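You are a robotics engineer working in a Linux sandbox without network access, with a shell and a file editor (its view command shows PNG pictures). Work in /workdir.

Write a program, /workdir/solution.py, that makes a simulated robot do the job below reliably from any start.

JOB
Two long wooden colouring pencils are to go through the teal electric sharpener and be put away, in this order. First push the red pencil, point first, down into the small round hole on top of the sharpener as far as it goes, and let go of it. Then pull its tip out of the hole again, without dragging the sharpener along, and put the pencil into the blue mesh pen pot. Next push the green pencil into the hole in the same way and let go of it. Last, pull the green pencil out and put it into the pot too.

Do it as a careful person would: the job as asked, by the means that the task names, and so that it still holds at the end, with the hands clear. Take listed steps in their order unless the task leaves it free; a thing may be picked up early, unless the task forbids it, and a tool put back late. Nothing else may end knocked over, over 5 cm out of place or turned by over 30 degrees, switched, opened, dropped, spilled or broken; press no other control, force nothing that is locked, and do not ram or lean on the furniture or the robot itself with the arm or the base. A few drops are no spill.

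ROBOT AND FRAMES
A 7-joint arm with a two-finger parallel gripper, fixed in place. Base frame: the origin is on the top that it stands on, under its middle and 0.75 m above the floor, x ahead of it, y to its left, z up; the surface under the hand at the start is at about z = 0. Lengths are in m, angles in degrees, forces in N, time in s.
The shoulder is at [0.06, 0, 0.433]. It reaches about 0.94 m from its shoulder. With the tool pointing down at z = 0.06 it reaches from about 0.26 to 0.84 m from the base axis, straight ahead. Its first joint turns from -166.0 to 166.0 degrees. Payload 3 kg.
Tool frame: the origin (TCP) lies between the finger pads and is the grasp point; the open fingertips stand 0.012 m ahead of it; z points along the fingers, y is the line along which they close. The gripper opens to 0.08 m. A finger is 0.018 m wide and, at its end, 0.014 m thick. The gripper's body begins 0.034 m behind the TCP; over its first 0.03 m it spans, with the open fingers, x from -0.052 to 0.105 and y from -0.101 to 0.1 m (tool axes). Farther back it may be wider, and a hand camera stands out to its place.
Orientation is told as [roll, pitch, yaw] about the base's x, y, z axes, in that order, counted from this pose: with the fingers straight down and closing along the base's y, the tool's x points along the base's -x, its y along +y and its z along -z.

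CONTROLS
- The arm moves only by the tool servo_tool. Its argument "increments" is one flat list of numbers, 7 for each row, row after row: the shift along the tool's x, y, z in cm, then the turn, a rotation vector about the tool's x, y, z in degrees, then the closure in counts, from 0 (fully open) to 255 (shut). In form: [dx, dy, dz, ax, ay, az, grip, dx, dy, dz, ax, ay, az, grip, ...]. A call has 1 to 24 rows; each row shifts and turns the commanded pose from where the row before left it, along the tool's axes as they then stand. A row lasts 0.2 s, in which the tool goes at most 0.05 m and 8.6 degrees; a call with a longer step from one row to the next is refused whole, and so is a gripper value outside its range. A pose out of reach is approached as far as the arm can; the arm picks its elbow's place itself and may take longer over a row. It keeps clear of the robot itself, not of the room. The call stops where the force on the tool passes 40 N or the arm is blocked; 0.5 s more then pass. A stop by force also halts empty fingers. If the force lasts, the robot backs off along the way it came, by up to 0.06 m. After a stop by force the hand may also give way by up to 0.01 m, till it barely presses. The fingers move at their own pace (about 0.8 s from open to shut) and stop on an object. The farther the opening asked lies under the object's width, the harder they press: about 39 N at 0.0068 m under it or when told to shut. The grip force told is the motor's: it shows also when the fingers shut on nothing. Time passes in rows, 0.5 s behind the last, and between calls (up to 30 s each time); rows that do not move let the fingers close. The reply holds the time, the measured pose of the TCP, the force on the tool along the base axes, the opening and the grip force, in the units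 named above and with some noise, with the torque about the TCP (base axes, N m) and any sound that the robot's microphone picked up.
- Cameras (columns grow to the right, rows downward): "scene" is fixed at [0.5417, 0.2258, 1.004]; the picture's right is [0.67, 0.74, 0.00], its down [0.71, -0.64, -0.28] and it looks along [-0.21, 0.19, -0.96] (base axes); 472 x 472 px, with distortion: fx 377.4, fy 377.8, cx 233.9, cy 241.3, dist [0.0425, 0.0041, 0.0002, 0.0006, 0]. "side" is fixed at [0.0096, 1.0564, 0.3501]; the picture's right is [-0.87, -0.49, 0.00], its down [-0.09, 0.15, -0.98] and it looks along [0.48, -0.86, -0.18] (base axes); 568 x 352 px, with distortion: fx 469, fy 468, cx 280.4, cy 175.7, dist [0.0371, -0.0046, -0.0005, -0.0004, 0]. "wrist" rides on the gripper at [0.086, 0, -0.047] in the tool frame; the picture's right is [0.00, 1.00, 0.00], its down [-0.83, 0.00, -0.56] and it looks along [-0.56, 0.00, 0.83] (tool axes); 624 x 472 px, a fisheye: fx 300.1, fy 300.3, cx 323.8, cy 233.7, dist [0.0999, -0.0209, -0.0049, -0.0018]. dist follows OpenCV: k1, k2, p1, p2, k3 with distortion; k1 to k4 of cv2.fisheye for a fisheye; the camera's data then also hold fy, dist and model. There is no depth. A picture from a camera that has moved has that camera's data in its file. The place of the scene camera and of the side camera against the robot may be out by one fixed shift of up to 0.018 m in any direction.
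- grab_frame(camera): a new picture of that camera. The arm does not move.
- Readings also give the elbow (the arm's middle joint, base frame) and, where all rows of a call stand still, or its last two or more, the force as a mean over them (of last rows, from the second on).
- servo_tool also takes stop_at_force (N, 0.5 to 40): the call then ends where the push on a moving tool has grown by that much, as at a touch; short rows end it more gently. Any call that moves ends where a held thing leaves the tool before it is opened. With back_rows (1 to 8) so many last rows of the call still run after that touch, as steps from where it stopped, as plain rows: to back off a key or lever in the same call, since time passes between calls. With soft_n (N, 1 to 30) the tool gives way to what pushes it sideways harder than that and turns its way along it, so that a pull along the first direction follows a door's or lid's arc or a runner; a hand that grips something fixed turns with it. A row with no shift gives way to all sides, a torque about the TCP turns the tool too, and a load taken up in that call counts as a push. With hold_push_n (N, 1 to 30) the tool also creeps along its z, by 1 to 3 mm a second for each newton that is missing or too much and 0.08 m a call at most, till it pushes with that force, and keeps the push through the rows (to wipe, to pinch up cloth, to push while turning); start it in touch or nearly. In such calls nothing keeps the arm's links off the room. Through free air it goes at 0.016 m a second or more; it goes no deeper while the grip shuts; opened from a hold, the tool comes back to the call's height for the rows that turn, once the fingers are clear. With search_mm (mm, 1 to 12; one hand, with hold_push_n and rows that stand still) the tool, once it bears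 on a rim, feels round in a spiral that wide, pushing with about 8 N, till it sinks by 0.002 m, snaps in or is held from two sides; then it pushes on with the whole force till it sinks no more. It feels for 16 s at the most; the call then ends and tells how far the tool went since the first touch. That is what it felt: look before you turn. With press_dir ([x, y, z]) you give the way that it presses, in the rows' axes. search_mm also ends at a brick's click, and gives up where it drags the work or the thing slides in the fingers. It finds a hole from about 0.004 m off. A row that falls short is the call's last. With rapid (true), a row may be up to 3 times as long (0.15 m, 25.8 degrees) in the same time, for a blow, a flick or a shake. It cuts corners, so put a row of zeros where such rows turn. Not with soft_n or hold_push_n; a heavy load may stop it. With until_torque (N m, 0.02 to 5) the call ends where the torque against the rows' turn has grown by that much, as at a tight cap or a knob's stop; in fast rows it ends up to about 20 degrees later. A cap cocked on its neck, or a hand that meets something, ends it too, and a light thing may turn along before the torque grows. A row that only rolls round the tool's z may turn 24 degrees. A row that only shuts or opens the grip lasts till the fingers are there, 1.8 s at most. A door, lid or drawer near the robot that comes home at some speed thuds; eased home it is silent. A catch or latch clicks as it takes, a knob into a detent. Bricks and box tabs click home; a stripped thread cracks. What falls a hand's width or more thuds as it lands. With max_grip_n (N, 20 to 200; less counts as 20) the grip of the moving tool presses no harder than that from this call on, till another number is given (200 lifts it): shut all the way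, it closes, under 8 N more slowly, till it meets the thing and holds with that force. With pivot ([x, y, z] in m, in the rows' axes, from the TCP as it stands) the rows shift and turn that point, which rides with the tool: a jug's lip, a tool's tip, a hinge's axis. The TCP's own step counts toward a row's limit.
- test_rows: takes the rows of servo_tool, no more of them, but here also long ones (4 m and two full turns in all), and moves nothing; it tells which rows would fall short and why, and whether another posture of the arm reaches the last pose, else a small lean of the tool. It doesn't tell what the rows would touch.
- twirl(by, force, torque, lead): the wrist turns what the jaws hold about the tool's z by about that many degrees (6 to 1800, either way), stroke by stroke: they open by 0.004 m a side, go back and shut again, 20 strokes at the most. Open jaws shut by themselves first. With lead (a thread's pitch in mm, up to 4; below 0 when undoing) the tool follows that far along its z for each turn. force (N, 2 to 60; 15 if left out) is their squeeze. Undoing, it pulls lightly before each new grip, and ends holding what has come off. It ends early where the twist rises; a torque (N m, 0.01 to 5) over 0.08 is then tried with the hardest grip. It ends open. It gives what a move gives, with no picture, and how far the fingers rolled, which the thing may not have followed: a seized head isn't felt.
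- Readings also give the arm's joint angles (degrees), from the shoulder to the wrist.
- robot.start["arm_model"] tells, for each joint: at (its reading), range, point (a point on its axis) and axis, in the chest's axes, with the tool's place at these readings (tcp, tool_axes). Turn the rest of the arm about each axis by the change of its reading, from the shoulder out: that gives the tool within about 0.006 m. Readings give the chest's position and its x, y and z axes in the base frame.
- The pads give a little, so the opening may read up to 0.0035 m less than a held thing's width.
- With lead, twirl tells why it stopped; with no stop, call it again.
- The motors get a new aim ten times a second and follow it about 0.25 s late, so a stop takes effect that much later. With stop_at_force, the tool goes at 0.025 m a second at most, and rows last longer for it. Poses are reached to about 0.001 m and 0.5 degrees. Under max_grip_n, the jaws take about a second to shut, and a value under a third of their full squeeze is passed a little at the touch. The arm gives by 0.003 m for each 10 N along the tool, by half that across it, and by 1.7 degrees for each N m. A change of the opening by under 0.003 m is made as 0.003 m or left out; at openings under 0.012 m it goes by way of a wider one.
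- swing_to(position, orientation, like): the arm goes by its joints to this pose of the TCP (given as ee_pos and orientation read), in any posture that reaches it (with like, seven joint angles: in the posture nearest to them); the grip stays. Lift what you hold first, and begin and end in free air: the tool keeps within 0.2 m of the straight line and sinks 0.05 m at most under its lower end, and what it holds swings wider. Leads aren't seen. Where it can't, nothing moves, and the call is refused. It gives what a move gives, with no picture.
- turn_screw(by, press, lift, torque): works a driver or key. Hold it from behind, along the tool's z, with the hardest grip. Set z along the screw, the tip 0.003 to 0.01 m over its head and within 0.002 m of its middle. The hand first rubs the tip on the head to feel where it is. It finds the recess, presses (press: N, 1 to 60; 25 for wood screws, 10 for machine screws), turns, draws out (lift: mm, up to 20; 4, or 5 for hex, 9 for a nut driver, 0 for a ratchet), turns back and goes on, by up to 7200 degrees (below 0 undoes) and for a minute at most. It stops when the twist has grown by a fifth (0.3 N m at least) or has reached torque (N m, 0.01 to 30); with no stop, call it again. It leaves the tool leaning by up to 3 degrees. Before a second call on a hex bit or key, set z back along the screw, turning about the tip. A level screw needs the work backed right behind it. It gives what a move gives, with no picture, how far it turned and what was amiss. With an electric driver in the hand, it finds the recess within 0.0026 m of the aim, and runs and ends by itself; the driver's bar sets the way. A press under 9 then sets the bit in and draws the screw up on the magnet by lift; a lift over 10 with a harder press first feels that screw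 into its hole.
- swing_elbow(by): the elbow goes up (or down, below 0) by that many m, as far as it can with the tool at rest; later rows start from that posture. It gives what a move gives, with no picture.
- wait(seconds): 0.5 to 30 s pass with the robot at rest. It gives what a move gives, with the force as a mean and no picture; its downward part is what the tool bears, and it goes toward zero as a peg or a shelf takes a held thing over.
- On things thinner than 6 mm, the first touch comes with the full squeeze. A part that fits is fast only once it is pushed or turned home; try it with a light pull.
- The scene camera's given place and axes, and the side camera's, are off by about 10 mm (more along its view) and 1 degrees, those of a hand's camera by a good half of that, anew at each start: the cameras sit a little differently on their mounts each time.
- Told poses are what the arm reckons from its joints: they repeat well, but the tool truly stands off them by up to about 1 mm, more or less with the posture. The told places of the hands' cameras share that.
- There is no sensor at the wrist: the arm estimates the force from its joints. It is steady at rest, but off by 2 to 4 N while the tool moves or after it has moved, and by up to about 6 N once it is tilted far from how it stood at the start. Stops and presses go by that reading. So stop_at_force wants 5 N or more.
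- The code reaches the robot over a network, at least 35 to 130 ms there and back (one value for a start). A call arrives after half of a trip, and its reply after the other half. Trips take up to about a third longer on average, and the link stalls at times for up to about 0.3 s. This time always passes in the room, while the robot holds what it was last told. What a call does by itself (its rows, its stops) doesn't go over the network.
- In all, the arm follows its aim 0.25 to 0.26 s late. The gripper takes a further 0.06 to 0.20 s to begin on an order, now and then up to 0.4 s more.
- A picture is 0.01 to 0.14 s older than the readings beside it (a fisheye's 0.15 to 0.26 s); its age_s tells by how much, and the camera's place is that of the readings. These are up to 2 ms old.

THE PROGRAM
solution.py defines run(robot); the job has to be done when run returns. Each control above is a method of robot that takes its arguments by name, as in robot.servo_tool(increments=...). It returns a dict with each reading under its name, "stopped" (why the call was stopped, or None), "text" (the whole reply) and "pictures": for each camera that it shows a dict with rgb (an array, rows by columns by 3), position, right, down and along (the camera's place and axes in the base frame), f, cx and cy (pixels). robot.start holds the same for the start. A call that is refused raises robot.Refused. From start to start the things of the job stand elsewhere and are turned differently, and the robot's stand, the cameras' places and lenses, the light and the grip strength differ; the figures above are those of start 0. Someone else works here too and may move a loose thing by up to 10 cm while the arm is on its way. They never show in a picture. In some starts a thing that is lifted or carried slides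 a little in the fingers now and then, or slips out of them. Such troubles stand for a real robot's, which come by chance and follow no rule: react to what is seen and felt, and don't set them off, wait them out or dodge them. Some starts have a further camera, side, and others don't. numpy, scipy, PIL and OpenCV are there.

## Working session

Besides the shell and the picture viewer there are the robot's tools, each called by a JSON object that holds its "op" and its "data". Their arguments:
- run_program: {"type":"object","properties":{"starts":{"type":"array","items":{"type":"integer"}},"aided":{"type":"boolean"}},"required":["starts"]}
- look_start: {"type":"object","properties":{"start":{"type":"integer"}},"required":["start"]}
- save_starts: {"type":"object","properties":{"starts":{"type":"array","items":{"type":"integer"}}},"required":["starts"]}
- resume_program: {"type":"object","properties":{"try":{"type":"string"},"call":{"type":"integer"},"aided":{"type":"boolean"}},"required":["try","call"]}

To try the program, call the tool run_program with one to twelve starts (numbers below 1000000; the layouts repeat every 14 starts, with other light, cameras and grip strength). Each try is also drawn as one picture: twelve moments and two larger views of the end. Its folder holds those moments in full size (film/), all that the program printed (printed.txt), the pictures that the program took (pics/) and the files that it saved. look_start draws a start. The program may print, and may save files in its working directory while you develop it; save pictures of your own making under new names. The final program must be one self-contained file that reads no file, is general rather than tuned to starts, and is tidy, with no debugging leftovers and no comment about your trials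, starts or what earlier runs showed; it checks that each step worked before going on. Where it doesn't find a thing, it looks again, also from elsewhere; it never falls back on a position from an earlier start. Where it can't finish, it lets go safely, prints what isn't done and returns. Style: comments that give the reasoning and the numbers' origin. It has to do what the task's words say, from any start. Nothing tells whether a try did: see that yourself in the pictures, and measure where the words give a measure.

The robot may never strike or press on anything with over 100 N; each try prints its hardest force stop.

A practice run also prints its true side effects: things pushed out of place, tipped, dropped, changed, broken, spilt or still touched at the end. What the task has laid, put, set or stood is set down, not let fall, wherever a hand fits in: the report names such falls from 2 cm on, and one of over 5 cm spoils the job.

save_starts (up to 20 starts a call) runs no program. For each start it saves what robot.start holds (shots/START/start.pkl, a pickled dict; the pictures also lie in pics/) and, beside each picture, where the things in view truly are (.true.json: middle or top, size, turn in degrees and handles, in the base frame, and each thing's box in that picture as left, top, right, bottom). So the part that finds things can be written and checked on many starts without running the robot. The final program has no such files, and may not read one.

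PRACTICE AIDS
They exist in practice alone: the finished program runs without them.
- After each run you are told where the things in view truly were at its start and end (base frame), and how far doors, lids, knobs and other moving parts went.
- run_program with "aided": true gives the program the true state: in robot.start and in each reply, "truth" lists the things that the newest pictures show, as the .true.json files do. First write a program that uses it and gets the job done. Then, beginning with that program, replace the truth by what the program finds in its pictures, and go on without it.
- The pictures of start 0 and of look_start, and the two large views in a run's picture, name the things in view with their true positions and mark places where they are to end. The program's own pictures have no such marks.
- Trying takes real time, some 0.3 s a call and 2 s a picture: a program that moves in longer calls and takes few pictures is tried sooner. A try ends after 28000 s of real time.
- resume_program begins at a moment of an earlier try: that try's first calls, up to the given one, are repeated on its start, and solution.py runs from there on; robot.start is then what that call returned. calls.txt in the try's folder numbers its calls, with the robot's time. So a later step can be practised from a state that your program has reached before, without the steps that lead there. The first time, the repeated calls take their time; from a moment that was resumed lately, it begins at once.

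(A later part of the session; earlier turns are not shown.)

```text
truly, at the end (base frame, m): blunt colouring pencil middle [0.604, 0.4, 0.004], turned -135.0 degrees; sharpener's mouth top [0.549, 0.251, 0.08], turned 126.0 degrees; pen pot middle [0.641, 0.609, 0.049], turned -174.0 degrees; colouring pencil middle [0.292, 0.345, 0.004], turned -135.0 degrees; left table drawer middle [0.38, 0.327, -0.095], slid to 0.0 (shut 0.0, open 0.32); felt pen middle [0.333, 0.171, 0.006], turned -48.0 degrees; wine felt pen middle [0.341, 0.16, 0.006], turned 42.0 degrees; felt pen middle [0.352, 0.151, 0.006], turned -48.0 degrees; felt pen middle [0.362, 0.142, 0.006], turned -48.0 degrees; felt pen cap middle [0.29, 0.133, 0.006], turned -48.0 degrees; felt pen middle [0.372, 0.13, 0.006], turned -48.0 degrees; wine felt pen cap middle [0.299, 0.122, 0.006], turned 42.0 degrees; lime felt pen middle [0.381, 0.12, 0.006], turned -49.0 degrees; felt pen cap middle [0.309, 0.113, 0.006], turned -48.0 degrees; felt pen cap middle [0.427, 0.142, 0.006], turned -49.0 degrees; felt pen cap middle [0.319, 0.104, 0.006], turned -48.0 degrees
truly, parts that move: left lamp head turns from 0 (shut) to -35 (open) degrees: 0 at the start, 0 to 0 on the way, 0 at the end; left table drawer slides from 0 (shut) to 320 (open) mm: 0 at the start, 0 to 0 on the way, 0 at the end
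.3  56.3  25.6 107.7  39. ] F [0.9, -0.8, 1.9] w 0.0799 0.0 None []
move t 6.8 p [0.3703 0.3011 0.4504] err [0.0383 0.1514 0.4   ] [-0.13  0.19  0.17] q [ 51.7 -17.9  -6.5 133.9  -3.5  69.  -13.5] F [0.1, -0.6, 1.9] w 0.0799 0.0 None []
move t 9.8 p [0.523  0.2849 0.4508] err [ 0.0181 -0.1491  0.8   ] [-0.13 -0.01  0.08] q [ 49.5  -3.   -9.3 122.1 -34.9  62.2 -79.4] F [-0.5, -0.6, 1.2] w 0.0799 0.1 None []
move t 12.9 p [0.4925 0.4181 0.2703] err [-0.01    0.2059  0.3   ] [ 0.03  0.09 -0.16] q [ 54.3  27.6  -9.6 102.9  -2.1  63.5 -24.1] F [-0.2, -0.8, 1.7] w 0.0799 0.1 None []
move t 15.7 p [0.3113 0.3255 0.2004] err [-0.1454 -0.0546  0.4   ] [ 0.13 -0.13 -0.13] q [ 60.2   7.4  -4.4 149.3 -37.2  32.8 -45.8] F [0.4, -0.4, 1.3] w 0.0799 0.0 None []
move t 17.5 p [0.3116 0.3259 0.0907] err [0.1546 0.3454 0.7   ] [ 0.07 -0.07 -0.12] q [ 19.3  31.1  24.3 149.4  -7.4   2.6 -86.9] F [0.8, -0.5, 3.4] w 0.0799 0.0 None []
move t 18.9 p [0.3116 0.3248 0.0224] err [ 0.1546 -0.7546  0.4   ] [ 0.14 -0.14 -0.14] q [ 26.4  43.7  16.3 143.4  -9.5  -4.8 -87. ] F [-0.7, -0.2, 1.0] w 0.0331 0.0 None []
move t 20.9 p [0.3114 0.3258 0.0142] err [-0.0454  0.2454  9.2   ] [ 0.07 -0.07 -0.12] q [ 27.1  45.2  15.6 142.5  -9.6  -5.5 -86.9] F [0.5, 0.2, 1.3] w 0.0331 0.0 stopped in row 7: the force on the tool changed by as much as was asked; the commanded pose now lies on the row's line, as far along as the tool got []
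move t 21.9 p [0.3114 0.3258 0.0142] err [ 0.   0.  -0.5] [ 0.14 -0.14 -0.14] q [ 27.1  45.2  15.6 142.5  -9.6  -5.5 -87. ] F [0.8, 0.3, 1.5] w 0.0331 0.1 None []
jaws 23.0 [0.3114 0.3258 0.0143] 0.0068 35.1 [0.2, -0.3, 1.9] None
Traceback (most recent call last):
  File "solution.py", line 91, in run
    try: go(A,robot)
         ~~^^^^^^^^^
  File "solution.py", line 119, in go
    A.jaws(255); A.look('wrist','grip'); inhand(name)
                                         ~~~~~~^^^^^^
  File "solution.py", line 101, in inhand
    if t: print('   INHAND',(A.R.T@(np.array(t['centre'])-A.p)*1000).round(1),t['tilt'],'tool tilt',np.degrees(np.arccos(-A.R[2,2])).round(1),A.rep['width'])
                                                                                                                                              ~~~~~^^^^^^^^^
KeyError: 'width'

start 4: the program crashed; ended at 22 s after 19 calls; force stops 0; side effects: pencil green is still touched; picture: runs/003_start4/film.png
truly, at the start (base frame, m): blunt colouring pencil middle [0.604, 0.4, 0.004], turned -135.0 degrees; sharpener's mouth top [0.516, 0.229, 0.08], turned -87.0 degrees; pen pot middle [0.491, 0.395, 0.049], turned 76.0 degrees; colouring pencil middle [0.292, 0.345, 0.004], turned -135.0 degrees; left lamp head middle [0.694, -0.045, 0.332], turned to 0.0 degrees (shut 0.0, open -35.0); electric pencil sharpener middle [0.534, 0.23, 0.059], turned -87.0 degrees; shavings tray middle [0.503, 0.228, 0.027], turned -87.0 degrees; eraser middle [0.594, 0.106, 0.006], turned -110.0 degrees; magenta felt pen cap middle [0.487, 0.082, 0.006], turned -50.0 degrees; felt pen cap middle [0.428, 0.142, 0.006], turned -49.0 degrees; rust felt pen cap middle [0.504, 0.061, 0.006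], turned -50.0 degrees; navy felt pen middle [0.42, 0.081, 0.006], turned 41.0 degrees; felt pen middle [0.432, 0.071, 0.006], turned -49.0 degrees; raspberry felt pen middle [0.442, 0.062, 0.006], turned -50.0 degrees; sky felt pen middle [0.411, 0.092, 0.006], turned -49.0 degrees; forest felt pen middle [0.4, 0.1, 0.006], turned -49.0 degrees
truly, at the end (base frame, m): blunt colouring pencil middle [0.604, 0.4, 0.004], turned -135.0 degrees; sharpener's mouth top [0.516, 0.229, 0.08], turned -87.0 degrees; pen pot middle [0.491, 0.395, 0.049], turned 76.0 degrees; colouring pencil middle [0.292, 0.345, 0.004], turned -135.0 degrees; left table drawer middle [0.38, 0.327, -0.095], slid to 0.0 (shut 0.0, open 0.32); felt pen middle [0.333, 0.171, 0.006], turned -48.0 degrees; wine felt pen middle [0.341, 0.16, 0.006], turned 42.0 degrees; felt pen middle [0.352, 0.151, 0.006], turned -48.0 degrees; felt pen middle [0.362, 0.142, 0.006], turned -48.0 degrees; felt pen cap middle [0.29, 0.133, 0.006], turned -48.0 degrees; felt pen middle [0.372, 0.13, 0.006], turned -48.0 degrees; wine felt pen cap middle [0.299, 0.122, 0.006], turned 42.0 degrees; lime felt pen middle [0.381, 0.12, 0.006], turned -49.0 degrees; felt pen cap middle [0.309, 0.113, 0.006], turned -48.0 degrees; felt pen cap middle [0.428, 0.142, 0.006], turned -49.0 degrees; shavings tray middle [0.503, 0.228, 0.027], turned -87.0 degrees
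truly, parts that move: left lamp head turns from 0 (shut) to -35 (open) degrees: 0 at the start, 0 to 0 on the way, 0 at the end; left table drawer slides from 0 (shut) to 320 (open) mm: 0 at the start, 0 to 0 on the way, 0 at the end
   13.2 105.3  44.9] F [-0.9, -0.7, 1.0] w 0.08 0.0 None []
move t 5.7 p [0.3698 0.3007 0.4502] err [-0.4617 -0.2486  0.2   ] [ 0.   -0.   -0.13] q [ 28.4 -18.8  15.  134.2   3.5  68.7 -19.3] F [-0.8, -0.6, 0.5] w 0.08 0.1 None []
move t 8.7 p [0.5227 0.2849 0.4502] err [-0.2819 -0.1491  0.2   ] [ 0.2   0.09 -0.02] q [ 27.   -3.1  12.8 122.3 -33.4  61.3 -80.2] F [-1.6, -0.2, -0.9] w 0.08 0.0 None []
move t 11.6 p [0.4583 0.3964 0.2703] err [-0.5668  0.2833  0.3   ] [-0.41  0.04  0.04] q [ 32.6  22.   15.  112.2 -13.5  61.4 -15.9] F [-0.1, -1.0, -0.4] w 0.08 0.1 None []
move t 14.2 p [0.3103 0.3253 0.2001] err [-1.1454 -0.2546  0.1   ] [-0.   -0.14 -0.17] q [ 35.    8.1  20.3 148.8 -42.1  34.9 -42.3] F [-1.4, -1.0, -0.5] w 0.08 0.1 None []
move t 16.0 p [0.3112 0.3254 0.0907] err [-0.2454 -0.1546  0.7   ] [-0.07  0.21 -0.06] q [ 12.1  33.3  26.6 147.9 -30.6   4.6 -69.2] F [-2.1, -2.1, -1.0] w 0.08 0.1 None []
move t 17.3 p [0.3106 0.3253 0.0222] err [-0.8454 -0.2546  0.2   ] [-0.07  0.35 -0.14] q [ 23.5  44.7  14.6 141.4 -33.1  -3.1 -67.5] F [1.0, -1.0, -2.2] w 0.0332 0.0 None []
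move t 19.3 p [0.3115 0.3251 0.014 ] err [ 0.0546 -0.4546  9.    ] [-0.07  0.21 -0.16] q [ 24.6  46.1  13.5 140.5 -33.2  -4.  -67.4] F [-0.8, -1.5, 0.1] w 0.0332 0.1 stopped in row 7: the force on the tool changed by as much as was asked; the commanded pose now lies on the row's line, as far along as the tool got []
move t 20.3 p [0.311  0.3251 0.014 ] err [-0.5  0.  -0.5] [ 0.14 -0.14  0.36] q [ 25.3  46.   12.9 140.7 -33.5  -4.7 -67.5] F [0.3, -1.4, -0.1] w 0.0332 0.0 None []
jaws 21.4 [0.3112 0.3251 0.0145] 0.0067 44.0 [-2.4, -0.2, 1.2] None
Traceback (most recent call last):
  File "solution.py", line 91, in run
    try: go(A,robot)
         ~~^^^^^^^^^
  File "solution.py", line 119, in go
    A.jaws(255); A.look('wrist','grip'); inhand(name)
                                         ~~~~~~^^^^^^
  File "solution.py", line 101, in inhand
    if t: print('   INHAND',(A.R.T@(np.array(t['centre'])-A.p)*1000).round(1),t['tilt'],'tool tilt',np.degrees(np.arccos(-A.R[2,2])).round(1),A.rep['width'])
                                                                                                                                              ~~~~~^^^^^^^^^
KeyError: 'width'

start 5: the program crashed; ended at 25 s after 19 calls; force stops 0; side effects: pencil green is still touched; picture: runs/003_start5/film.png
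truly, at the start (base frame, m): blunt colouring pencil middle [0.604, 0.329, 0.004], turned -135.0 degrees; sharpener's mouth top [0.575, 0.174, 0.08], turned -9.0 degrees; pen pot middle [0.486, 0.533, 0.049], turned 61.0 degrees; colouring pencil middle [0.292, 0.274, 0.004], turned -135.0 degrees
truly, at the end (base frame, m): blunt colouring pencil middle [0.604, 0.329, 0.004], turned -135.0 degrees; sharpener's mouth top [0.575, 0.174, 0.08], turned -9.0 degrees; pen pot middle [0.486, 0.533, 0.049], turned 61.0 degrees; colouring pencil middle [0.292, 0.274, 0.004], turned -135.0 degrees; left table drawer middle [0.38, 0.256, -0.095], slid to 0.0 (shut 0.0, open 0.32); felt pen middle [0.333, 0.101, 0.006], turned -48.0 degrees; wine felt pen middle [0.341, 0.09, 0.006], turned 42.0 degrees; felt pen middle [0.352, 0.081, 0.006], turned -48.0 degrees; felt pen middle [0.362, 0.071, 0.006], turned -48.0 degrees; felt pen cap middle [0.29, 0.062, 0.006], turned -48.0 degrees; felt pen middle [0.372, 0.059, 0.006], turned -48.0 degrees; wine felt pen cap middle [0.299, 0.051, 0.006], turned 42.0 degrees; lime felt pen middle [0.381, 0.049, 0.006], turned -49.0 degrees; felt pen cap middle [0.309, 0.042, 0.006], turned -48.0 degrees; felt pen cap middle [0.428, 0.071, 0.006], turned -49.0 degrees; felt pen cap middle [0.319, 0.033, 0.006], turned -48.0 degrees
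truly, parts that move: left table drawer slides from 0 (shut) to 320 (open) mm: 0 at the start, 0 to 0 on the way, 0 at the end
  26.4 107.6  38.6] F [-0.1, -0.1, 0.2] w 0.0801 0.1 None []
move t 7.3 p [0.3695 0.3014 0.4504] err [-0.7617  0.4514  0.4   ] [-0.1  -0.17 -0.11] q [ 55.7 -18.4 -10.  134.2  -4.9  68.8 -12.1] F [-0.3, 1.1, 0.9] w 0.0801 0.0 None []
move t 10.4 p [0.5231 0.2847 0.4502] err [ 0.1181 -0.3491  0.2   ] [-0.07 -0.07 -0.27] q [ 53.5  -3.  -13.2 122.  -35.1  62.3 -78.9] F [-0.8, 2.5, 1.9] w 0.0801 0.1 None []
move t 13.7 p [0.5273 0.3361 0.2699] err [-0.7624 -0.6249 -0.1   ] [-0.14 -0.26 -0.33] q [ 52.1  24.  -15.8 109.5  -0.2  60.8 -24.9] F [0.6, -2.3, -0.2] w 0.0801 0.0 None []
move t 16.9 p [0.3103 0.255  0.2002] err [-1.1454  0.4454  0.2   ] [ 0.14  0.   -0.17] q [ 58.2   0.6 -10.1 159.4 -44.9  28.7 -45.4] F [-0.4, -0.7, 2.6] w 0.0801 0.0 None []
move t 18.8 p [0.3112 0.2547 0.0907] err [-0.2454  0.1454  0.7   ] [ 0.14  0.14 -0.2 ] q [  9.9  28.3  25.6 157.7  -4.2  -1.  -97.6] F [1.1, -0.1, -0.1] w 0.0801 0.1 None []
move t 20.3 p [0.3107 0.2548 0.0222] err [-0.7454  0.2454  0.2   ] [ 0.21  0.07 -0.12] q [ 18.4  42.5  16.4 151.1  -5.5  -9.6 -98.5] F [-1.6, 1.3, 1.3] w 0.033 0.1 None []
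move t 22.3 p [0.3114 0.2547 0.0138] err [-0.0454  0.1454  8.8   ] [ 0.21  0.07 -0.12] q [ 19.   44.1  15.6 150.1  -5.7 -10.2 -98.6] F [-0.2, -0.9, 4.2] w 0.033 0.6 stopped in row 7: the force on the tool changed by as much as was asked; the commanded pose now lies on the row's line, as far along as the tool got []
move t 23.3 p [0.3114 0.2548 0.0139] err [ 0.   0.1 -0.4] [-0.35  0.07 -0.14] q [ 19.8  43.9  15.3 150.1  -5.3  -9.9 -98.4] F [2.5, -0.6, 1.4] w 0.033 0.0 None []
jaws 24.6 [0.3114 0.2548 0.0138] 0.0068 44.1 [1.5, -0.4, 1.5] None
Traceback (most recent call last):
  File "solution.py", line 91, in run
    try: go(A,robot)
         ~~^^^^^^^^^
  File "solution.py", line 119, in go
    A.jaws(255); A.look('wrist','grip'); inhand(name)
                                         ~~~~~~^^^^^^
  File "solution.py", line 101, in inhand
    if t: print('   INHAND',(A.R.T@(np.array(t['centre'])-A.p)*1000).round(1),t['tilt'],'tool tilt',np.degrees(np.arccos(-A.R[2,2])).round(1),A.rep['width'])
                                                                                                                                              ~~~~~^^^^^^^^^
KeyError: 'width'

start 6: the program crashed; ended at 24 s after 19 calls; force stops 0; side effects: pencil green is still touched; picture: runs/003_start6/film.png
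truly, at the start (base frame, m): blunt colouring pencil middle [0.604, 0.329, 0.004], turned -135.0 degrees; sharpener's mouth top [0.596, 0.172, 0.08], turned 134.0 degrees; pen pot middle [0.601, 0.57, 0.049], turned 6.0 degrees; colouring pencil middle [0.292, 0.274, 0.004], turned -135.0 degrees; felt pen middle [0.333, 0.101, 0.006], turned -48.0 degrees; wine felt pen middle [0.341, 0.09, 0.006], turned 42.0 degrees; electric pencil sharpener middle [0.583, 0.16, 0.059], turned 134.0 degrees; felt pen middle [0.352, 0.081, 0.006], turned -48.0 degrees; felt pen middle [0.362, 0.071, 0.006], turned -48.0 degrees; felt pen middle [0.372, 0.059, 0.006], turned -48.0 degrees; felt pen cap middle [0.428, 0.071, 0.006], turned -49.0 degrees; lime felt pen middle [0.381, 0.049, 0.006], turned -49.0 degrees; felt pen cap middle [0.29, 0.062, 0.006], turned -48.0 degrees; wine felt pen cap middle [0.299, 0.051, 0.006], turned 42.0 degrees; felt pen cap middle [0.309, 0.042, 0.006], turned -48.0 degrees; forest felt pen middle [0.4, 0.029, 0.006], turned -49.0 degrees
truly, at the end (base frame, m): blunt colouring pencil middle [0.604, 0.329, 0.004], turned -135.0 degrees; sharpener's mouth top [0.596, 0.172, 0.08], turned 134.0 degrees; pen pot middle [0.601, 0.57, 0.049], turned 6.0 degrees; colouring pencil middle [0.292, 0.274, 0.004], turned -135.0 degrees; left table drawer middle [0.38, 0.256, -0.095], slid to 0.0 (shut 0.0, open 0.32); felt pen middle [0.333, 0.101, 0.006], turned -48.0 degrees; wine felt pen middle [0.341, 0.09, 0.006], turned 42.0 degrees; felt pen middle [0.352, 0.081, 0.006], turned -48.0 degrees; felt pen middle [0.362, 0.071, 0.006], turned -48.0 degrees; felt pen cap middle [0.29, 0.062, 0.006], turned -48.0 degrees; felt pen middle [0.372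, 0.059, 0.006], turned -48.0 degrees; wine felt pen cap middle [0.299, 0.051, 0.006], turned 42.0 degrees; lime felt pen middle [0.381, 0.049, 0.006], turned -49.0 degrees; felt pen cap middle [0.309, 0.042, 0.006], turned -48.0 degrees; felt pen cap middle [0.428, 0.071, 0.006], turned -49.0 degrees; felt pen cap middle [0.319, 0.033, 0.006], turned -48.0 degrees
truly, parts that move: left table drawer slides from 0 (shut) to 320 (open) mm: 0 at the start, 0 to 0 on the way, 0 at the end
   2.5  56.8  18.3 106.   42.5] F [-0.9, -1.1, 0.5] w 0.08 0.0 None []
move t 6.4 p [0.3694 0.3009 0.4499] err [-0.8617 -0.0486 -0.1   ] [-0.01 -0.22 -0.21] q [ 37.8 -18.3   6.5 134.4   0.5  68.4 -16.5] F [-0.8, 1.6, 0.6] w 0.08 0.1 None []
move t 9.5 p [0.5225 0.2852 0.4503] err [-0.4819  0.1509  0.3   ] [-0.21 -0.22 -0.07] q [ 36.1  -3.    4.  122.2 -34.5  61.9 -79.4] F [-2.5, 1.2, 1.0] w 0.08 0.2 None []
move t 12.9 p [0.5511 0.3338 0.2702] err [ 0.5252 -0.1041  0.2   ] [-0.17  0.1  -0.12] q [ 37.3  26.1  -1.5 104.7  -6.4  63.1 -21.2] F [-1.3, 0.3, 0.8] w 0.08 0.1 None []
move t 16.1 p [0.3108 0.2541 0.2003] err [-0.6454 -0.4546  0.3   ] [-0.07 -0.07 -0.  ] q [ 42.3   0.5   5.6 159.4 -45.4  28.9 -45.2] F [-0.7, 0.4, -0.1] w 0.08 0.1 None []
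move t 18.0 p [0.3111 0.2543 0.0908] err [-0.3454 -0.2546  0.8   ] [-0.   -0.28  0.06] q [  7.2  29.3  23.1 156.6 -27.   -0.6 -80.1] F [-0.5, -0.9, 1.8] w 0.08 0.1 None []
move t 19.5 p [0.3115 0.2538 0.0223] err [ 0.0546 -0.7546  0.3   ] [ 0.07 -0.21  0.06] q [ 20.2  42.5  10.4 149.9 -27.3  -9.7 -80.1] F [-0.6, -1.0, -0.3] w 0.0328 0.0 None []
move t 21.4 p [0.3117 0.254  0.0142] err [ 0.2546 -0.5546  9.2   ] [-0.   -0.28 -0.04] q [ 21.2  44.1   9.5 148.9 -27.1 -10.5 -80.2] F [-0.2, -0.2, 2.1] w 0.0328 0.3 stopped in row 6: the force on the tool changed by as much as was asked; the commanded pose now lies on the row's line, as far along as the tool got []
move t 22.4 p [0.3117 0.2542 0.0149] err [0.  0.2 0.2] [-0.13  0.42 -0.02] q [ 19.8  43.9  10.6 148.8 -27.5  -9.2 -80.2] F [-0.4, 0.7, 0.0] w 0.0328 0.0 None []
jaws 23.7 [0.3117 0.2541 0.0149] 0.007 21.2 [-0.5, 0.9, -0.1] None
Traceback (most recent call last):
  File "solution.py", line 91, in run
    try: go(A,robot)
         ~~^^^^^^^^^
  File "solution.py", line 119, in go
    A.jaws(255); A.look('wrist','grip'); inhand(name)
                                         ~~~~~~^^^^^^
  File "solution.py", line 101, in inhand
    if t: print('   INHAND',(A.R.T@(np.array(t['centre'])-A.p)*1000).round(1),t['tilt'],'tool tilt',np.degrees(np.arccos(-A.R[2,2])).round(1),A.rep['width'])
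                                                                                                                                              ~~~~~^^^^^^^^^
KeyError: 'width'

start 7: the program crashed; ended at 23 s after 19 calls; force stops 0; side effects: pencil green is still touched; picture: runs/003_start7/film.png
truly, at the start (base frame, m): blunt colouring pencil middle [0.604, 0.4, 0.004], turned -135.0 degrees; sharpener's mouth top [0.581, 0.293, 0.08], turned 168.0 degrees; pen pot middle [0.571, 0.595, 0.049], turned -45.0 degrees; colouring pencil middle [0.292, 0.345, 0.004], turned -135.0 degrees; felt pen middle [0.333, 0.171, 0.006], turned -48.0 degrees; wine felt pen middle [0.341, 0.16, 0.006], turned 42.0 degrees; felt pen middle [0.352, 0.151, 0.006], turned -48.0 degrees; felt pen middle [0.362, 0.142, 0.006], turned -48.0 degrees; electric pencil sharpener middle [0.577, 0.276, 0.059], turned 168.0 degrees; felt pen cap middle [0.29, 0.133, 0.006], turned -48.0 degrees; felt pen middle [0.372, 0.13, 0.006], turned -48.0 degrees; wine felt pen cap middle [0.299, 0.122, 0.006], turned 42.0 degrees; felt pen cap middle [0.309, 0.113, 0.006], turned -48.0 degrees; lime felt pen middle [0.381, 0.12, 0.006], turned -49.0 degrees; felt pen cap middle [0.427, 0.142, 0.006], turned -49.0 degrees; felt pen cap middle [0.319, 0.104, 0.006], turned -48.0 degrees
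truly, at the end (base frame, m): blunt colouring pencil middle [0.604, 0.4, 0.004], turned -135.0 degrees; sharpener's mouth top [0.581, 0.293, 0.08], turned 168.0 degrees; pen pot middle [0.571, 0.595, 0.049], turned -45.0 degrees; colouring pencil middle [0.292, 0.345, 0.004], turned -135.0 degrees; felt pen middle [0.333, 0.171, 0.006], turned -48.0 degrees; wine felt pen middle [0.341, 0.16, 0.006], turned 42.0 degrees; felt pen middle [0.352, 0.151, 0.006], turned -48.0 degrees; felt pen middle [0.362, 0.142, 0.006], turned -48.0 degrees; felt pen cap middle [0.29, 0.133, 0.006], turned -48.0 degrees; felt pen middle [0.372, 0.13, 0.006], turned -48.0 degrees; wine felt pen cap middle [0.299, 0.122, 0.006], turned 42.0 degrees; lime felt pen middle [0.381, 0.12, 0.006], turned -49.0 degrees; felt pen cap middle [0.309, 0.113, 0.006], turned -48.0 degrees; felt pen cap middle [0.427, 0.142, 0.006], turned -49.0 degrees; felt pen cap middle [0.319, 0.104, 0.006], turned -48.0 degrees; felt pen cap middle [0.329, 0.092, 0.006], turned -48.0 degrees
truly, parts that move: left lamp head turns from 0 (shut) to -35 (open) degrees: 0 at the start, 0 to 0 on the way, 0 at the end
22.  106.8  40.6] F [0.9, 0.1, 0.8] w 0.0799 0.0 None []
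move t 6.4 p [0.3702 0.3009 0.4499] err [-0.0617 -0.0486 -0.1   ] [ 0.09 -0.05 -0.03] q [ 47.6 -18.1  -2.7 134.3  -2.3  68.5 -14.4] F [-0.2, -0.7, -0.4] w 0.0799 0.0 None []
move t 9.4 p [0.5227 0.2849 0.4503] err [-0.2819 -0.1491  0.3   ] [-0.13  0.12  0.03] q [ 45.5  -3.   -5.4 122.1 -34.6  62.1 -79.6] F [0.1, -0.4, -1.0] w 0.0799 0.0 None []
move t 12.5 p [0.5231 0.4599 0.2699] err [-0.1566 -0.4215 -0.1   ] [-0.09  0.03 -0.31] q [ 50.8  36.1  -5.3  88.5  -3.5  69.2 -23.7] F [-0.3, -0.3, -0.3] w 0.0799 0.1 None []
move t 15.1 p [0.3114 0.3258 0.1998] err [-0.0454  0.2454 -0.2   ] [-0.34  0.06 -0.  ] q [ 56.1   7.7  -0.2 148.9 -37.7  33.5 -45.6] F [0.3, -1.7, -0.2] w 0.0799 0.1 None []
move t 17.0 p [0.3117 0.325  0.0905] err [ 0.2546 -0.5546  0.5   ] [-0.   -0.28 -0.34] q [ 18.6  31.3  24.1 149.5 -11.6   2.4 -83.5] F [0.0, -0.7, 0.5] w 0.0799 0.2 None []
move t 18.4 p [0.3114 0.3243 0.0217] err [-0.0454 -1.2546 -0.3   ] [-0.   -0.14 -0.22] q [ 26.3  43.8  15.6 143.3 -13.5  -4.8 -83.5] F [-0.3, 1.2, 1.0] w 0.0333 0.0 None []
move t 20.3 p [0.312  0.3251 0.0138] err [ 0.5546 -0.4546  8.8   ] [-0.   -0.14 -0.22] q [ 27.   45.3  14.9 142.3 -13.6  -5.3 -83.5] F [0.1, -0.4, 0.3] w 0.0337 0.1 stopped in row 7: the force on the tool changed by as much as was asked; the commanded pose now lies on the row's line, as far along as the tool got []
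move t 21.3 p [0.312  0.3251 0.0139] err [ 0.   0.  -0.4] [-0.   -0.14 -0.22] q [ 27.   45.3  14.9 142.3 -13.6  -5.3 -83.5] F [0.2, -0.1, 0.3] w 0.0333 0.1 None []
jaws 22.5 [0.3119 0.3253 0.0145] 0.0069 28.3 [0.0, -0.7, 0.5] None
Traceback (most recent call last):
  File "solution.py", line 91, in run
    try: go(A,robot)
         ~~^^^^^^^^^
  File "solution.py", line 119, in go
    A.jaws(255); A.look('wrist','grip'); inhand(name)
                                         ~~~~~~^^^^^^
  File "solution.py", line 101, in inhand
    if t: print('   INHAND',(A.R.T@(np.array(t['centre'])-A.p)*1000).round(1),t['tilt'],'tool tilt',np.degrees(np.arccos(-A.R[2,2])).round(1),A.rep['width'])
                                                                                                                                              ~~~~~^^^^^^^^^
KeyError: 'width'

start 8: the program crashed; ended at 25 s after 19 calls; force stops 0; side effects: pencil green is still touched; picture: runs/003_start8/film.png
truly, at the start (base frame, m): blunt colouring pencil middle [0.604, 0.4, 0.004], turned -135.0 degrees; sharpener's mouth top [0.77, 0.094, 0.08], turned -67.0 degrees; pen pot middle [0.495, 0.562, 0.049], turned -140.0 degrees; colouring pencil middle [0.292, 0.345, 0.004], turned -135.0 degrees; felt pen middle [0.333, 0.171, 0.006], turned -48.0 degrees; wine felt pen middle [0.341, 0.16, 0.006], turned 42.0 degrees; felt pen middle [0.352, 0.151, 0.006], turned -48.0 degrees; felt pen middle [0.362, 0.142, 0.006], turned -48.0 degrees; felt pen cap middle [0.29, 0.133, 0.006], turned -48.0 degrees; wine felt pen cap middle [0.299, 0.122, 0.006], turned 42.0 degrees; felt pen middle [0.372, 0.13, 0.006], turned -48.0 degrees; felt pen cap middle [0.309, 0.113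, 0.006], turned -48.0 degrees; lime felt pen middle [0.381, 0.12, 0.006], turned -49.0 degrees; felt pen cap middle [0.319, 0.104, 0.006], turned -48.0 degrees; felt pen cap middle [0.427, 0.142, 0.006], turned -49.0 degrees; felt pen cap middle [0.329, 0.092, 0.006], turned -48.0 degrees
truly, at the end (base frame, m): blunt colouring pencil middle [0.604, 0.4, 0.004], turned -135.0 degrees; sharpener's mouth top [0.77, 0.094, 0.08], turned -67.0 degrees; pen pot middle [0.495, 0.562, 0.049], turned -140.0 degrees; colouring pencil middle [0.292, 0.345, 0.004], turned -135.0 degrees; left table drawer middle [0.38, 0.327, -0.095], slid to 0.0 (shut 0.0, open 0.32); felt pen middle [0.333, 0.171, 0.006], turned -48.0 degrees; wine felt pen middle [0.341, 0.16, 0.006], turned 42.0 degrees; felt pen middle [0.352, 0.151, 0.006], turned -48.0 degrees; felt pen middle [0.362, 0.142, 0.006], turned -48.0 degrees; felt pen cap middle [0.29, 0.133, 0.006], turned -48.0 degrees; felt pen middle [0.372, 0.13, 0.006], turned -48.0 degrees; wine felt pen cap middle [0.299, 0.122, 0.006], turned 42.0 degrees; lime felt pen middle [0.381, 0.12, 0.006], turned -49.0 degrees; felt pen cap middle [0.309, 0.113, 0.006], turned -48.0 degrees; felt pen cap middle [0.427, 0.142, 0.006], turned -49.0 degrees; felt pen cap middle [0.319, 0.104, 0.006], turned -48.0 degrees
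truly, parts that move: left lamp head turns from 0 (shut) to -35 (open) degrees: 0 at the start, 0 to 0 on the way, 0 at the end; left lamp switch turns from -12 (shut) to 12 (open) degrees: 12 at the start, 12 to 12 on the way, 12 at the end; left table drawer slides from 0 (shut) to 320 (open) mm: 0 at the start, 0 to 0 on the way, 0 at the end
 56.6  23.9 107.1  39.7] F [0.0, -1.9, -0.7] w 0.0799 0.0 None []
move t 6.6 p [0.3699 0.301  0.4496] err [-0.3617  0.0514 -0.4   ] [ 0.   -0.   -0.13] q [ 48.2 -18.1  -3.2 134.2  -2.5  68.6 -14.1] F [0.6, 0.1, 0.4] w 0.0799 0.0 None []
move t 9.8 p [0.5227 0.2852 0.4496] err [-0.2819  0.1509 -0.4   ] [-0.14 -0.15 -0.07] q [ 46.1  -2.9  -5.9 122.1 -34.8  62.  -79.2] F [-0.9, 0.5, 0.6] w 0.0799 0.0 None []
move t 13.6 p [0.7384 0.2457 0.27  ] err [ 0.1475 -0.2541  0.    ] [-0.14 -0.    0.01] q [ 30.1  52.4 -14.2  61.4   4.4  80.6 -28.4] F [-0.1, -1.2, 0.2] w 0.0799 0.1 None []
move t 16.9 p [0.3111 0.3253 0.2003] err [-0.3454 -0.2546  0.3   ] [ 0.13 -0.27  0.  ] q [ 57.4   7.4  -1.6 149.3 -38.1  32.9 -45.2] F [2.0, -1.2, 0.4] w 0.0799 0.1 None []
move t 18.8 p [0.3123 0.3257 0.0899] err [ 0.8546  0.1454 -0.1   ] [-0.07 -0.07 -0.2 ] q [ 18.7  31.4  24.2 149.2 -10.7   2.8 -84.3] F [-0.1, -1.6, 0.0] w 0.0799 0.0 None []
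move t 20.4 p [0.3112 0.3252 0.0226] err [-0.2454 -0.3546  0.6   ] [ 0.   0.  -0.2] q [ 26.3  43.7  15.9 143.3 -12.6  -4.6 -84.2] F [-0.7, -1.1, 0.4] w 0.033 0.0 None []
move t 22.4 p [0.312  0.3254 0.0148] err [ 0.5546 -0.1546  9.8   ] [-0.   -0.14 -0.22] q [ 26.9  45.2  15.2 142.4 -12.8  -5.2 -84.2] F [0.2, -1.5, 1.6] w 0.033 0.0 stopped in row 6: the force on the tool changed by as much as was asked; the commanded pose now lies on the row's line, as far along as the tool got []
move t 23.4 p [0.3121 0.3253 0.0148] err [ 0.1 -0.1 -0.5] [-0.   -0.14  0.28] q [ 26.8  45.2  15.2 142.3 -13.   -5.1 -84.5] F [0.1, -2.7, 0.9] w 0.033 0.1 None []
jaws 24.6 [0.3121 0.3253 0.0148] 0.0069 28.0 [-0.8, -0.9, 0.8] None
Traceback (most recent call last):
  File "solution.py", line 91, in run
    try: go(A,robot)
         ~~^^^^^^^^^
  File "solution.py", line 119, in go
    A.jaws(255); A.look('wrist','grip'); inhand(name)
                                         ~~~~~~^^^^^^
  File "solution.py", line 101, in inhand
    if t: print('   INHAND',(A.R.T@(np.array(t['centre'])-A.p)*1000).round(1),t['tilt'],'tool tilt',np.degrees(np.arccos(-A.R[2,2])).round(1),A.rep['width'])
                                                                                                                                              ~~~~~^^^^^^^^^
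KeyError: 'width'

start 9: the program crashed; ended at 23 s after 19 calls; force stops 0; side effects: pencil green is still touched; picture: runs/003_start9/film.png
truly, at the start (base frame, m): blunt colouring pencil middle [0.569, 0.365, 0.004], turned -135.0 degrees; sharpener's mouth top [0.522, 0.214, 0.08], turned -128.0 degrees; pen pot middle [0.707, 0.373, 0.049], turned 44.0 degrees; colouring pencil middle [0.256, 0.309, 0.004], turned -135.0 degrees; felt pen middle [0.297, 0.136, 0.006], turned -48.0 degrees; wine felt pen middle [0.306, 0.125, 0.006], turned 42.0 degrees
truly, at the end (base frame, m): blunt colouring pencil middle [0.569, 0.365, 0.004], turned -135.0 degrees; sharpener's mouth top [0.522, 0.214, 0.08], turned -128.0 degrees; pen pot middle [0.707, 0.373, 0.049], turned 44.0 degrees; colouring pencil middle [0.256, 0.309, 0.004], turned -135.0 degrees; felt pen middle [0.297, 0.136, 0.006], turned -48.0 degrees; wine felt pen middle [0.306, 0.125, 0.006], turned 42.0 degrees; felt pen middle [0.317, 0.116, 0.006], turned -48.0 degrees; felt pen middle [0.327, 0.107, 0.006], turned -48.0 degrees; felt pen cap middle [0.254, 0.097, 0.006], turned -48.0 degrees; felt pen middle [0.337, 0.095, 0.006], turned -48.0 degrees; wine felt pen cap middle [0.263, 0.086, 0.006], turned 42.0 degrees; lime felt pen middle [0.346, 0.084, 0.006], turned -49.0 degrees; felt pen cap middle [0.274, 0.078, 0.006], turned -48.0 degrees; felt pen cap middle [0.392, 0.107, 0.006], turned -49.0 degrees; felt pen cap middle [0.284, 0.068, 0.006], turned -48.0 degrees; felt pen cap middle [0.294, 0.056, 0.006], turned -48.0 degrees
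truly, parts that move: left lamp head turns from 0 (shut) to -35 (open) degrees: 0 at the start, 0 to 0 on the way, 0 at the end
0.1  -6.6  56.2  23.1 107.2  40.3] F [-0.9, 2.4, 1.1] w 0.0801 0.0 None []
move t 6.5 p [0.37   0.3009 0.4504] err [-0.2617 -0.0486  0.4   ] [-0.23 -0.21 -0.1 ] q [ 49.5 -18.1  -4.4 134.2  -3.1  68.7 -13.6] F [-0.3, 0.6, 0.9] w 0.0801 0.0 None []
move t 9.5 p [0.5229 0.2851 0.4507] err [-0.0819  0.0509  0.7   ] [-0.19  0.18  0.08] q [ 47.5  -2.9  -7.3 121.9 -34.6  62.3 -79.7] F [0.6, 0.3, 1.1] w 0.0801 0.1 None []
move t 12.6 p [0.4677 0.38   0.2703] err [ 0.7756 -0.3801  0.3   ] [ 0.03  0.09 -0.25] q [ 52.   20.7  -7.8 113.7  -4.   59.5 -22.3] F [0.6, -0.2, 0.3] w 0.0801 0.0 None []
move t 15.4 p [0.2755 0.2893 0.2004] err [ 0.0546 -0.2546  0.4   ] [0.   0.14 0.07] q [ 57.7   1.5  -1.  157.7 -39.7  31.4 -42.4] F [0.9, 0.9, 0.7] w 0.0801 0.1 None []
move t 17.2 p [0.2762 0.2888 0.0906] err [ 0.7546 -0.7546  0.6   ] [-0.   -0.14 -0.32] q [ 17.6  29.1  22.6 157.5 -18.2  -3.5 -78.9] F [-0.4, 1.1, 1.8] w 0.0801 0.3 None []
move t 18.7 p [0.2759 0.2891 0.0221] err [ 0.4546 -0.4546  0.1   ] [-0.07 -0.07 -0.1 ] q [ 28.4  42.8  12.2 150.6 -17.8 -11.7 -80.1] F [0.3, 1.1, 2.8] w 0.033 0.0 None []
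move t 20.6 p [0.2766 0.2893 0.0142] err [ 1.1546 -0.2546  9.2   ] [-0.14 -0.14 -0.1 ] q [ 29.1  44.3  11.4 149.7 -17.7 -12.4 -80.2] F [1.2, 0.9, 2.2] w 0.033 0.1 stopped in row 6: the force on the tool changed by as much as was asked; the commanded pose now lies on the row's line, as far along as the tool got []
move t 21.5 p [0.2765 0.2892 0.0142] err [-0.1 -0.1 -0.5] [-0.14 -0.14 -0.1 ] q [ 29.1  44.3  11.5 149.7 -17.7 -12.4 -80.2] F [1.2, 0.8, 2.3] w 0.033 0.0 None []
jaws 22.7 [0.2758 0.2897 0.0155] 0.0069 35.6 [0.4, 2.2, 4.1] None
Traceback (most recent call last):
  File "solution.py", line 91, in run
    try: go(A,robot)
         ~~^^^^^^^^^
  File "solution.py", line 119, in go
    A.jaws(255); A.look('wrist','grip'); inhand(name)
                                         ~~~~~~^^^^^^
  File "solution.py", line 101, in inhand
    if t: print('   INHAND',(A.R.T@(np.array(t['centre'])-A.p)*1000).round(1),t['tilt'],'tool tilt',np.degrees(np.arccos(-A.R[2,2])).round(1),A.rep['width'])
                                                                                                                                              ~~~~~^^^^^^^^^
KeyError: 'width'

start 10: the program crashed; ended at 25 s after 19 calls; force stops 0; side effects: pencil green is still touched; picture: runs/003_start10/film.png
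truly, at the start (base frame, m): blunt colouring pencil middle [0.604, 0.4, 0.004], turned -135.0 degrees; sharpener's mouth top [0.597, 0.278, 0.08], turned 40.0 degrees; pen pot middle [0.795, 0.339, 0.049], turned -139.0 degrees; colouring pencil middle [0.292, 0.345, 0.004], turned -135.0 degrees; felt pen middle [0.333, 0.171, 0.006], turned -48.0 degrees
truly, at the end (base frame, m): blunt colouring pencil middle [0.604, 0.4, 0.004], turned -135.0 degrees; sharpener's mouth top [0.597, 0.278, 0.08], turned 40.0 degrees; pen pot middle [0.795, 0.339, 0.049], turned -139.0 degrees; colouring pencil middle [0.292, 0.345, 0.004], turned -135.0 degrees; felt pen middle [0.333, 0.171, 0.006], turned -48.0 degrees; wine felt pen middle [0.341, 0.16, 0.006], turned 42.0 degrees; felt pen middle [0.352, 0.151, 0.006], turned -48.0 degrees; felt pen middle [0.362, 0.142, 0.006], turned -48.0 degrees; felt pen cap middle [0.29, 0.133, 0.006], turned -48.0 degrees; felt pen middle [0.372, 0.13, 0.006], turned -48.0 degrees; wine felt pen cap middle [0.299, 0.122, 0.006], turned 42.0 degrees; lime felt pen middle [0.381, 0.12, 0.006], turned -49.0 degrees; felt pen cap middle [0.309, 0.113, 0.006], turned -48.0 degrees; felt pen cap middle [0.428, 0.142, 0.006], turned -49.0 degrees; felt pen cap middle [0.319, 0.104, 0.006], turned -48.0 degrees; felt pen cap middle [0.329, 0.092, 0.006], turned -48.0 degrees
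truly, parts that move: left lamp head turns from 0 (shut) to -35 (open) degrees: 0 at the start, 0 to 0 on the way, 0 at the end
 40.6 -12.9  55.9  26.5 108.2  38.8] F [-0.3, 0.0, -0.8] w 0.08 0.1 None []
move t 6.9 p [0.3697 0.3006 0.45  ] err [-0.5617 -0.3486  0.    ] [0.05 0.09 0.07] q [ 53.4 -18.3  -8.1 134.2  -4.   68.8 -13. ] F [1.3, 1.5, -1.2] w 0.08 0.0 None []
move t 10.1 p [0.5228 0.2854 0.4495] err [-0.1819  0.3509 -0.5   ] [ 0.13  0.01 -0.12] q [ 51.2  -2.9 -11.  122.1 -34.8  62.  -79.2] F [1.5, 0.5, -1.4] w 0.08 0.1 None []
move t 13.4 p [0.5415 0.4443 0.269 ] err [-0.221  -0.1561 -1.    ] [-0.13 -0.06 -0.07] q [ 53.5  37.  -11.4  87.8   0.2  69.3 -26. ] F [0.6, 0.4, -0.1] w 0.08 0.1 None []
move t 16.3 p [0.3109 0.3257 0.1996] err [-0.5454  0.1454 -0.4   ] [-0.08 -0.21 -0.07] q [ 61.9   7.6  -5.9 149.2 -37.   32.8 -45.8] F [2.0, 1.7, -0.1] w 0.08 0.1 None []
move t 18.3 p [0.3115 0.3252 0.09  ] err [ 0.0546 -0.3546  0.    ] [ 0.14 -0.14 -0.04] q [ 20.6  30.9  24.  149.6  -2.5   2.3 -90.9] F [0.0, 1.2, -1.6] w 0.08 0.0 None []
move t 19.9 p [0.3116 0.3253 0.0213] err [ 0.1546 -0.2546 -0.7   ] [ 0.07  0.07 -0.  ] q [ 26.7  43.8  17.  143.4  -4.6  -4.7 -91.2] F [-0.5, -0.2, -0.9] w 0.0333 0.1 None []
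move t 22.0 p [0.3121 0.3256 0.0139] err [0.6546 0.0454 8.9   ] [ 0.07  0.07 -0.  ] q [ 27.2  45.2  16.4 142.5  -4.8  -5.3 -91.2] F [-0.4, 0.6, 0.2] w 0.0333 0.0 stopped in row 7: the force on the tool changed by as much as was asked; the commanded pose now lies on the row's line, as far along as the tool got []
move t 23.0 p [0.3115 0.3251 0.0138] err [-0.6 -0.5 -0.6] [ 0.14  0.   -0.02] q [ 27.2  45.2  16.4 142.6  -4.8  -5.4 -91.2] F [-0.1, 0.8, -0.6] w 0.0333 0.2 None []
jaws 24.3 [0.3115 0.3251 0.0139] 0.007 20.8 [0.2, 0.8, -0.4] None
Traceback (most recent call last):
  File "solution.py", line 91, in run
    try: go(A,robot)
         ~~^^^^^^^^^
  File "solution.py", line 119, in go
    A.jaws(255); A.look('wrist','grip'); inhand(name)
                                         ~~~~~~^^^^^^
  File "solution.py", line 101, in inhand
    if t: print('   INHAND',(A.R.T@(np.array(t['centre'])-A.p)*1000).round(1),t['tilt'],'tool tilt',np.degrees(np.arccos(-A.R[2,2])).round(1),A.rep['width'])
                                                                                                                                              ~~~~~^^^^^^^^^
KeyError: 'width'

start 11: the program crashed; ended at 23 s after 19 calls; force stops 0; side effects: pencil green is still touched; picture: runs/003_start11/film.png
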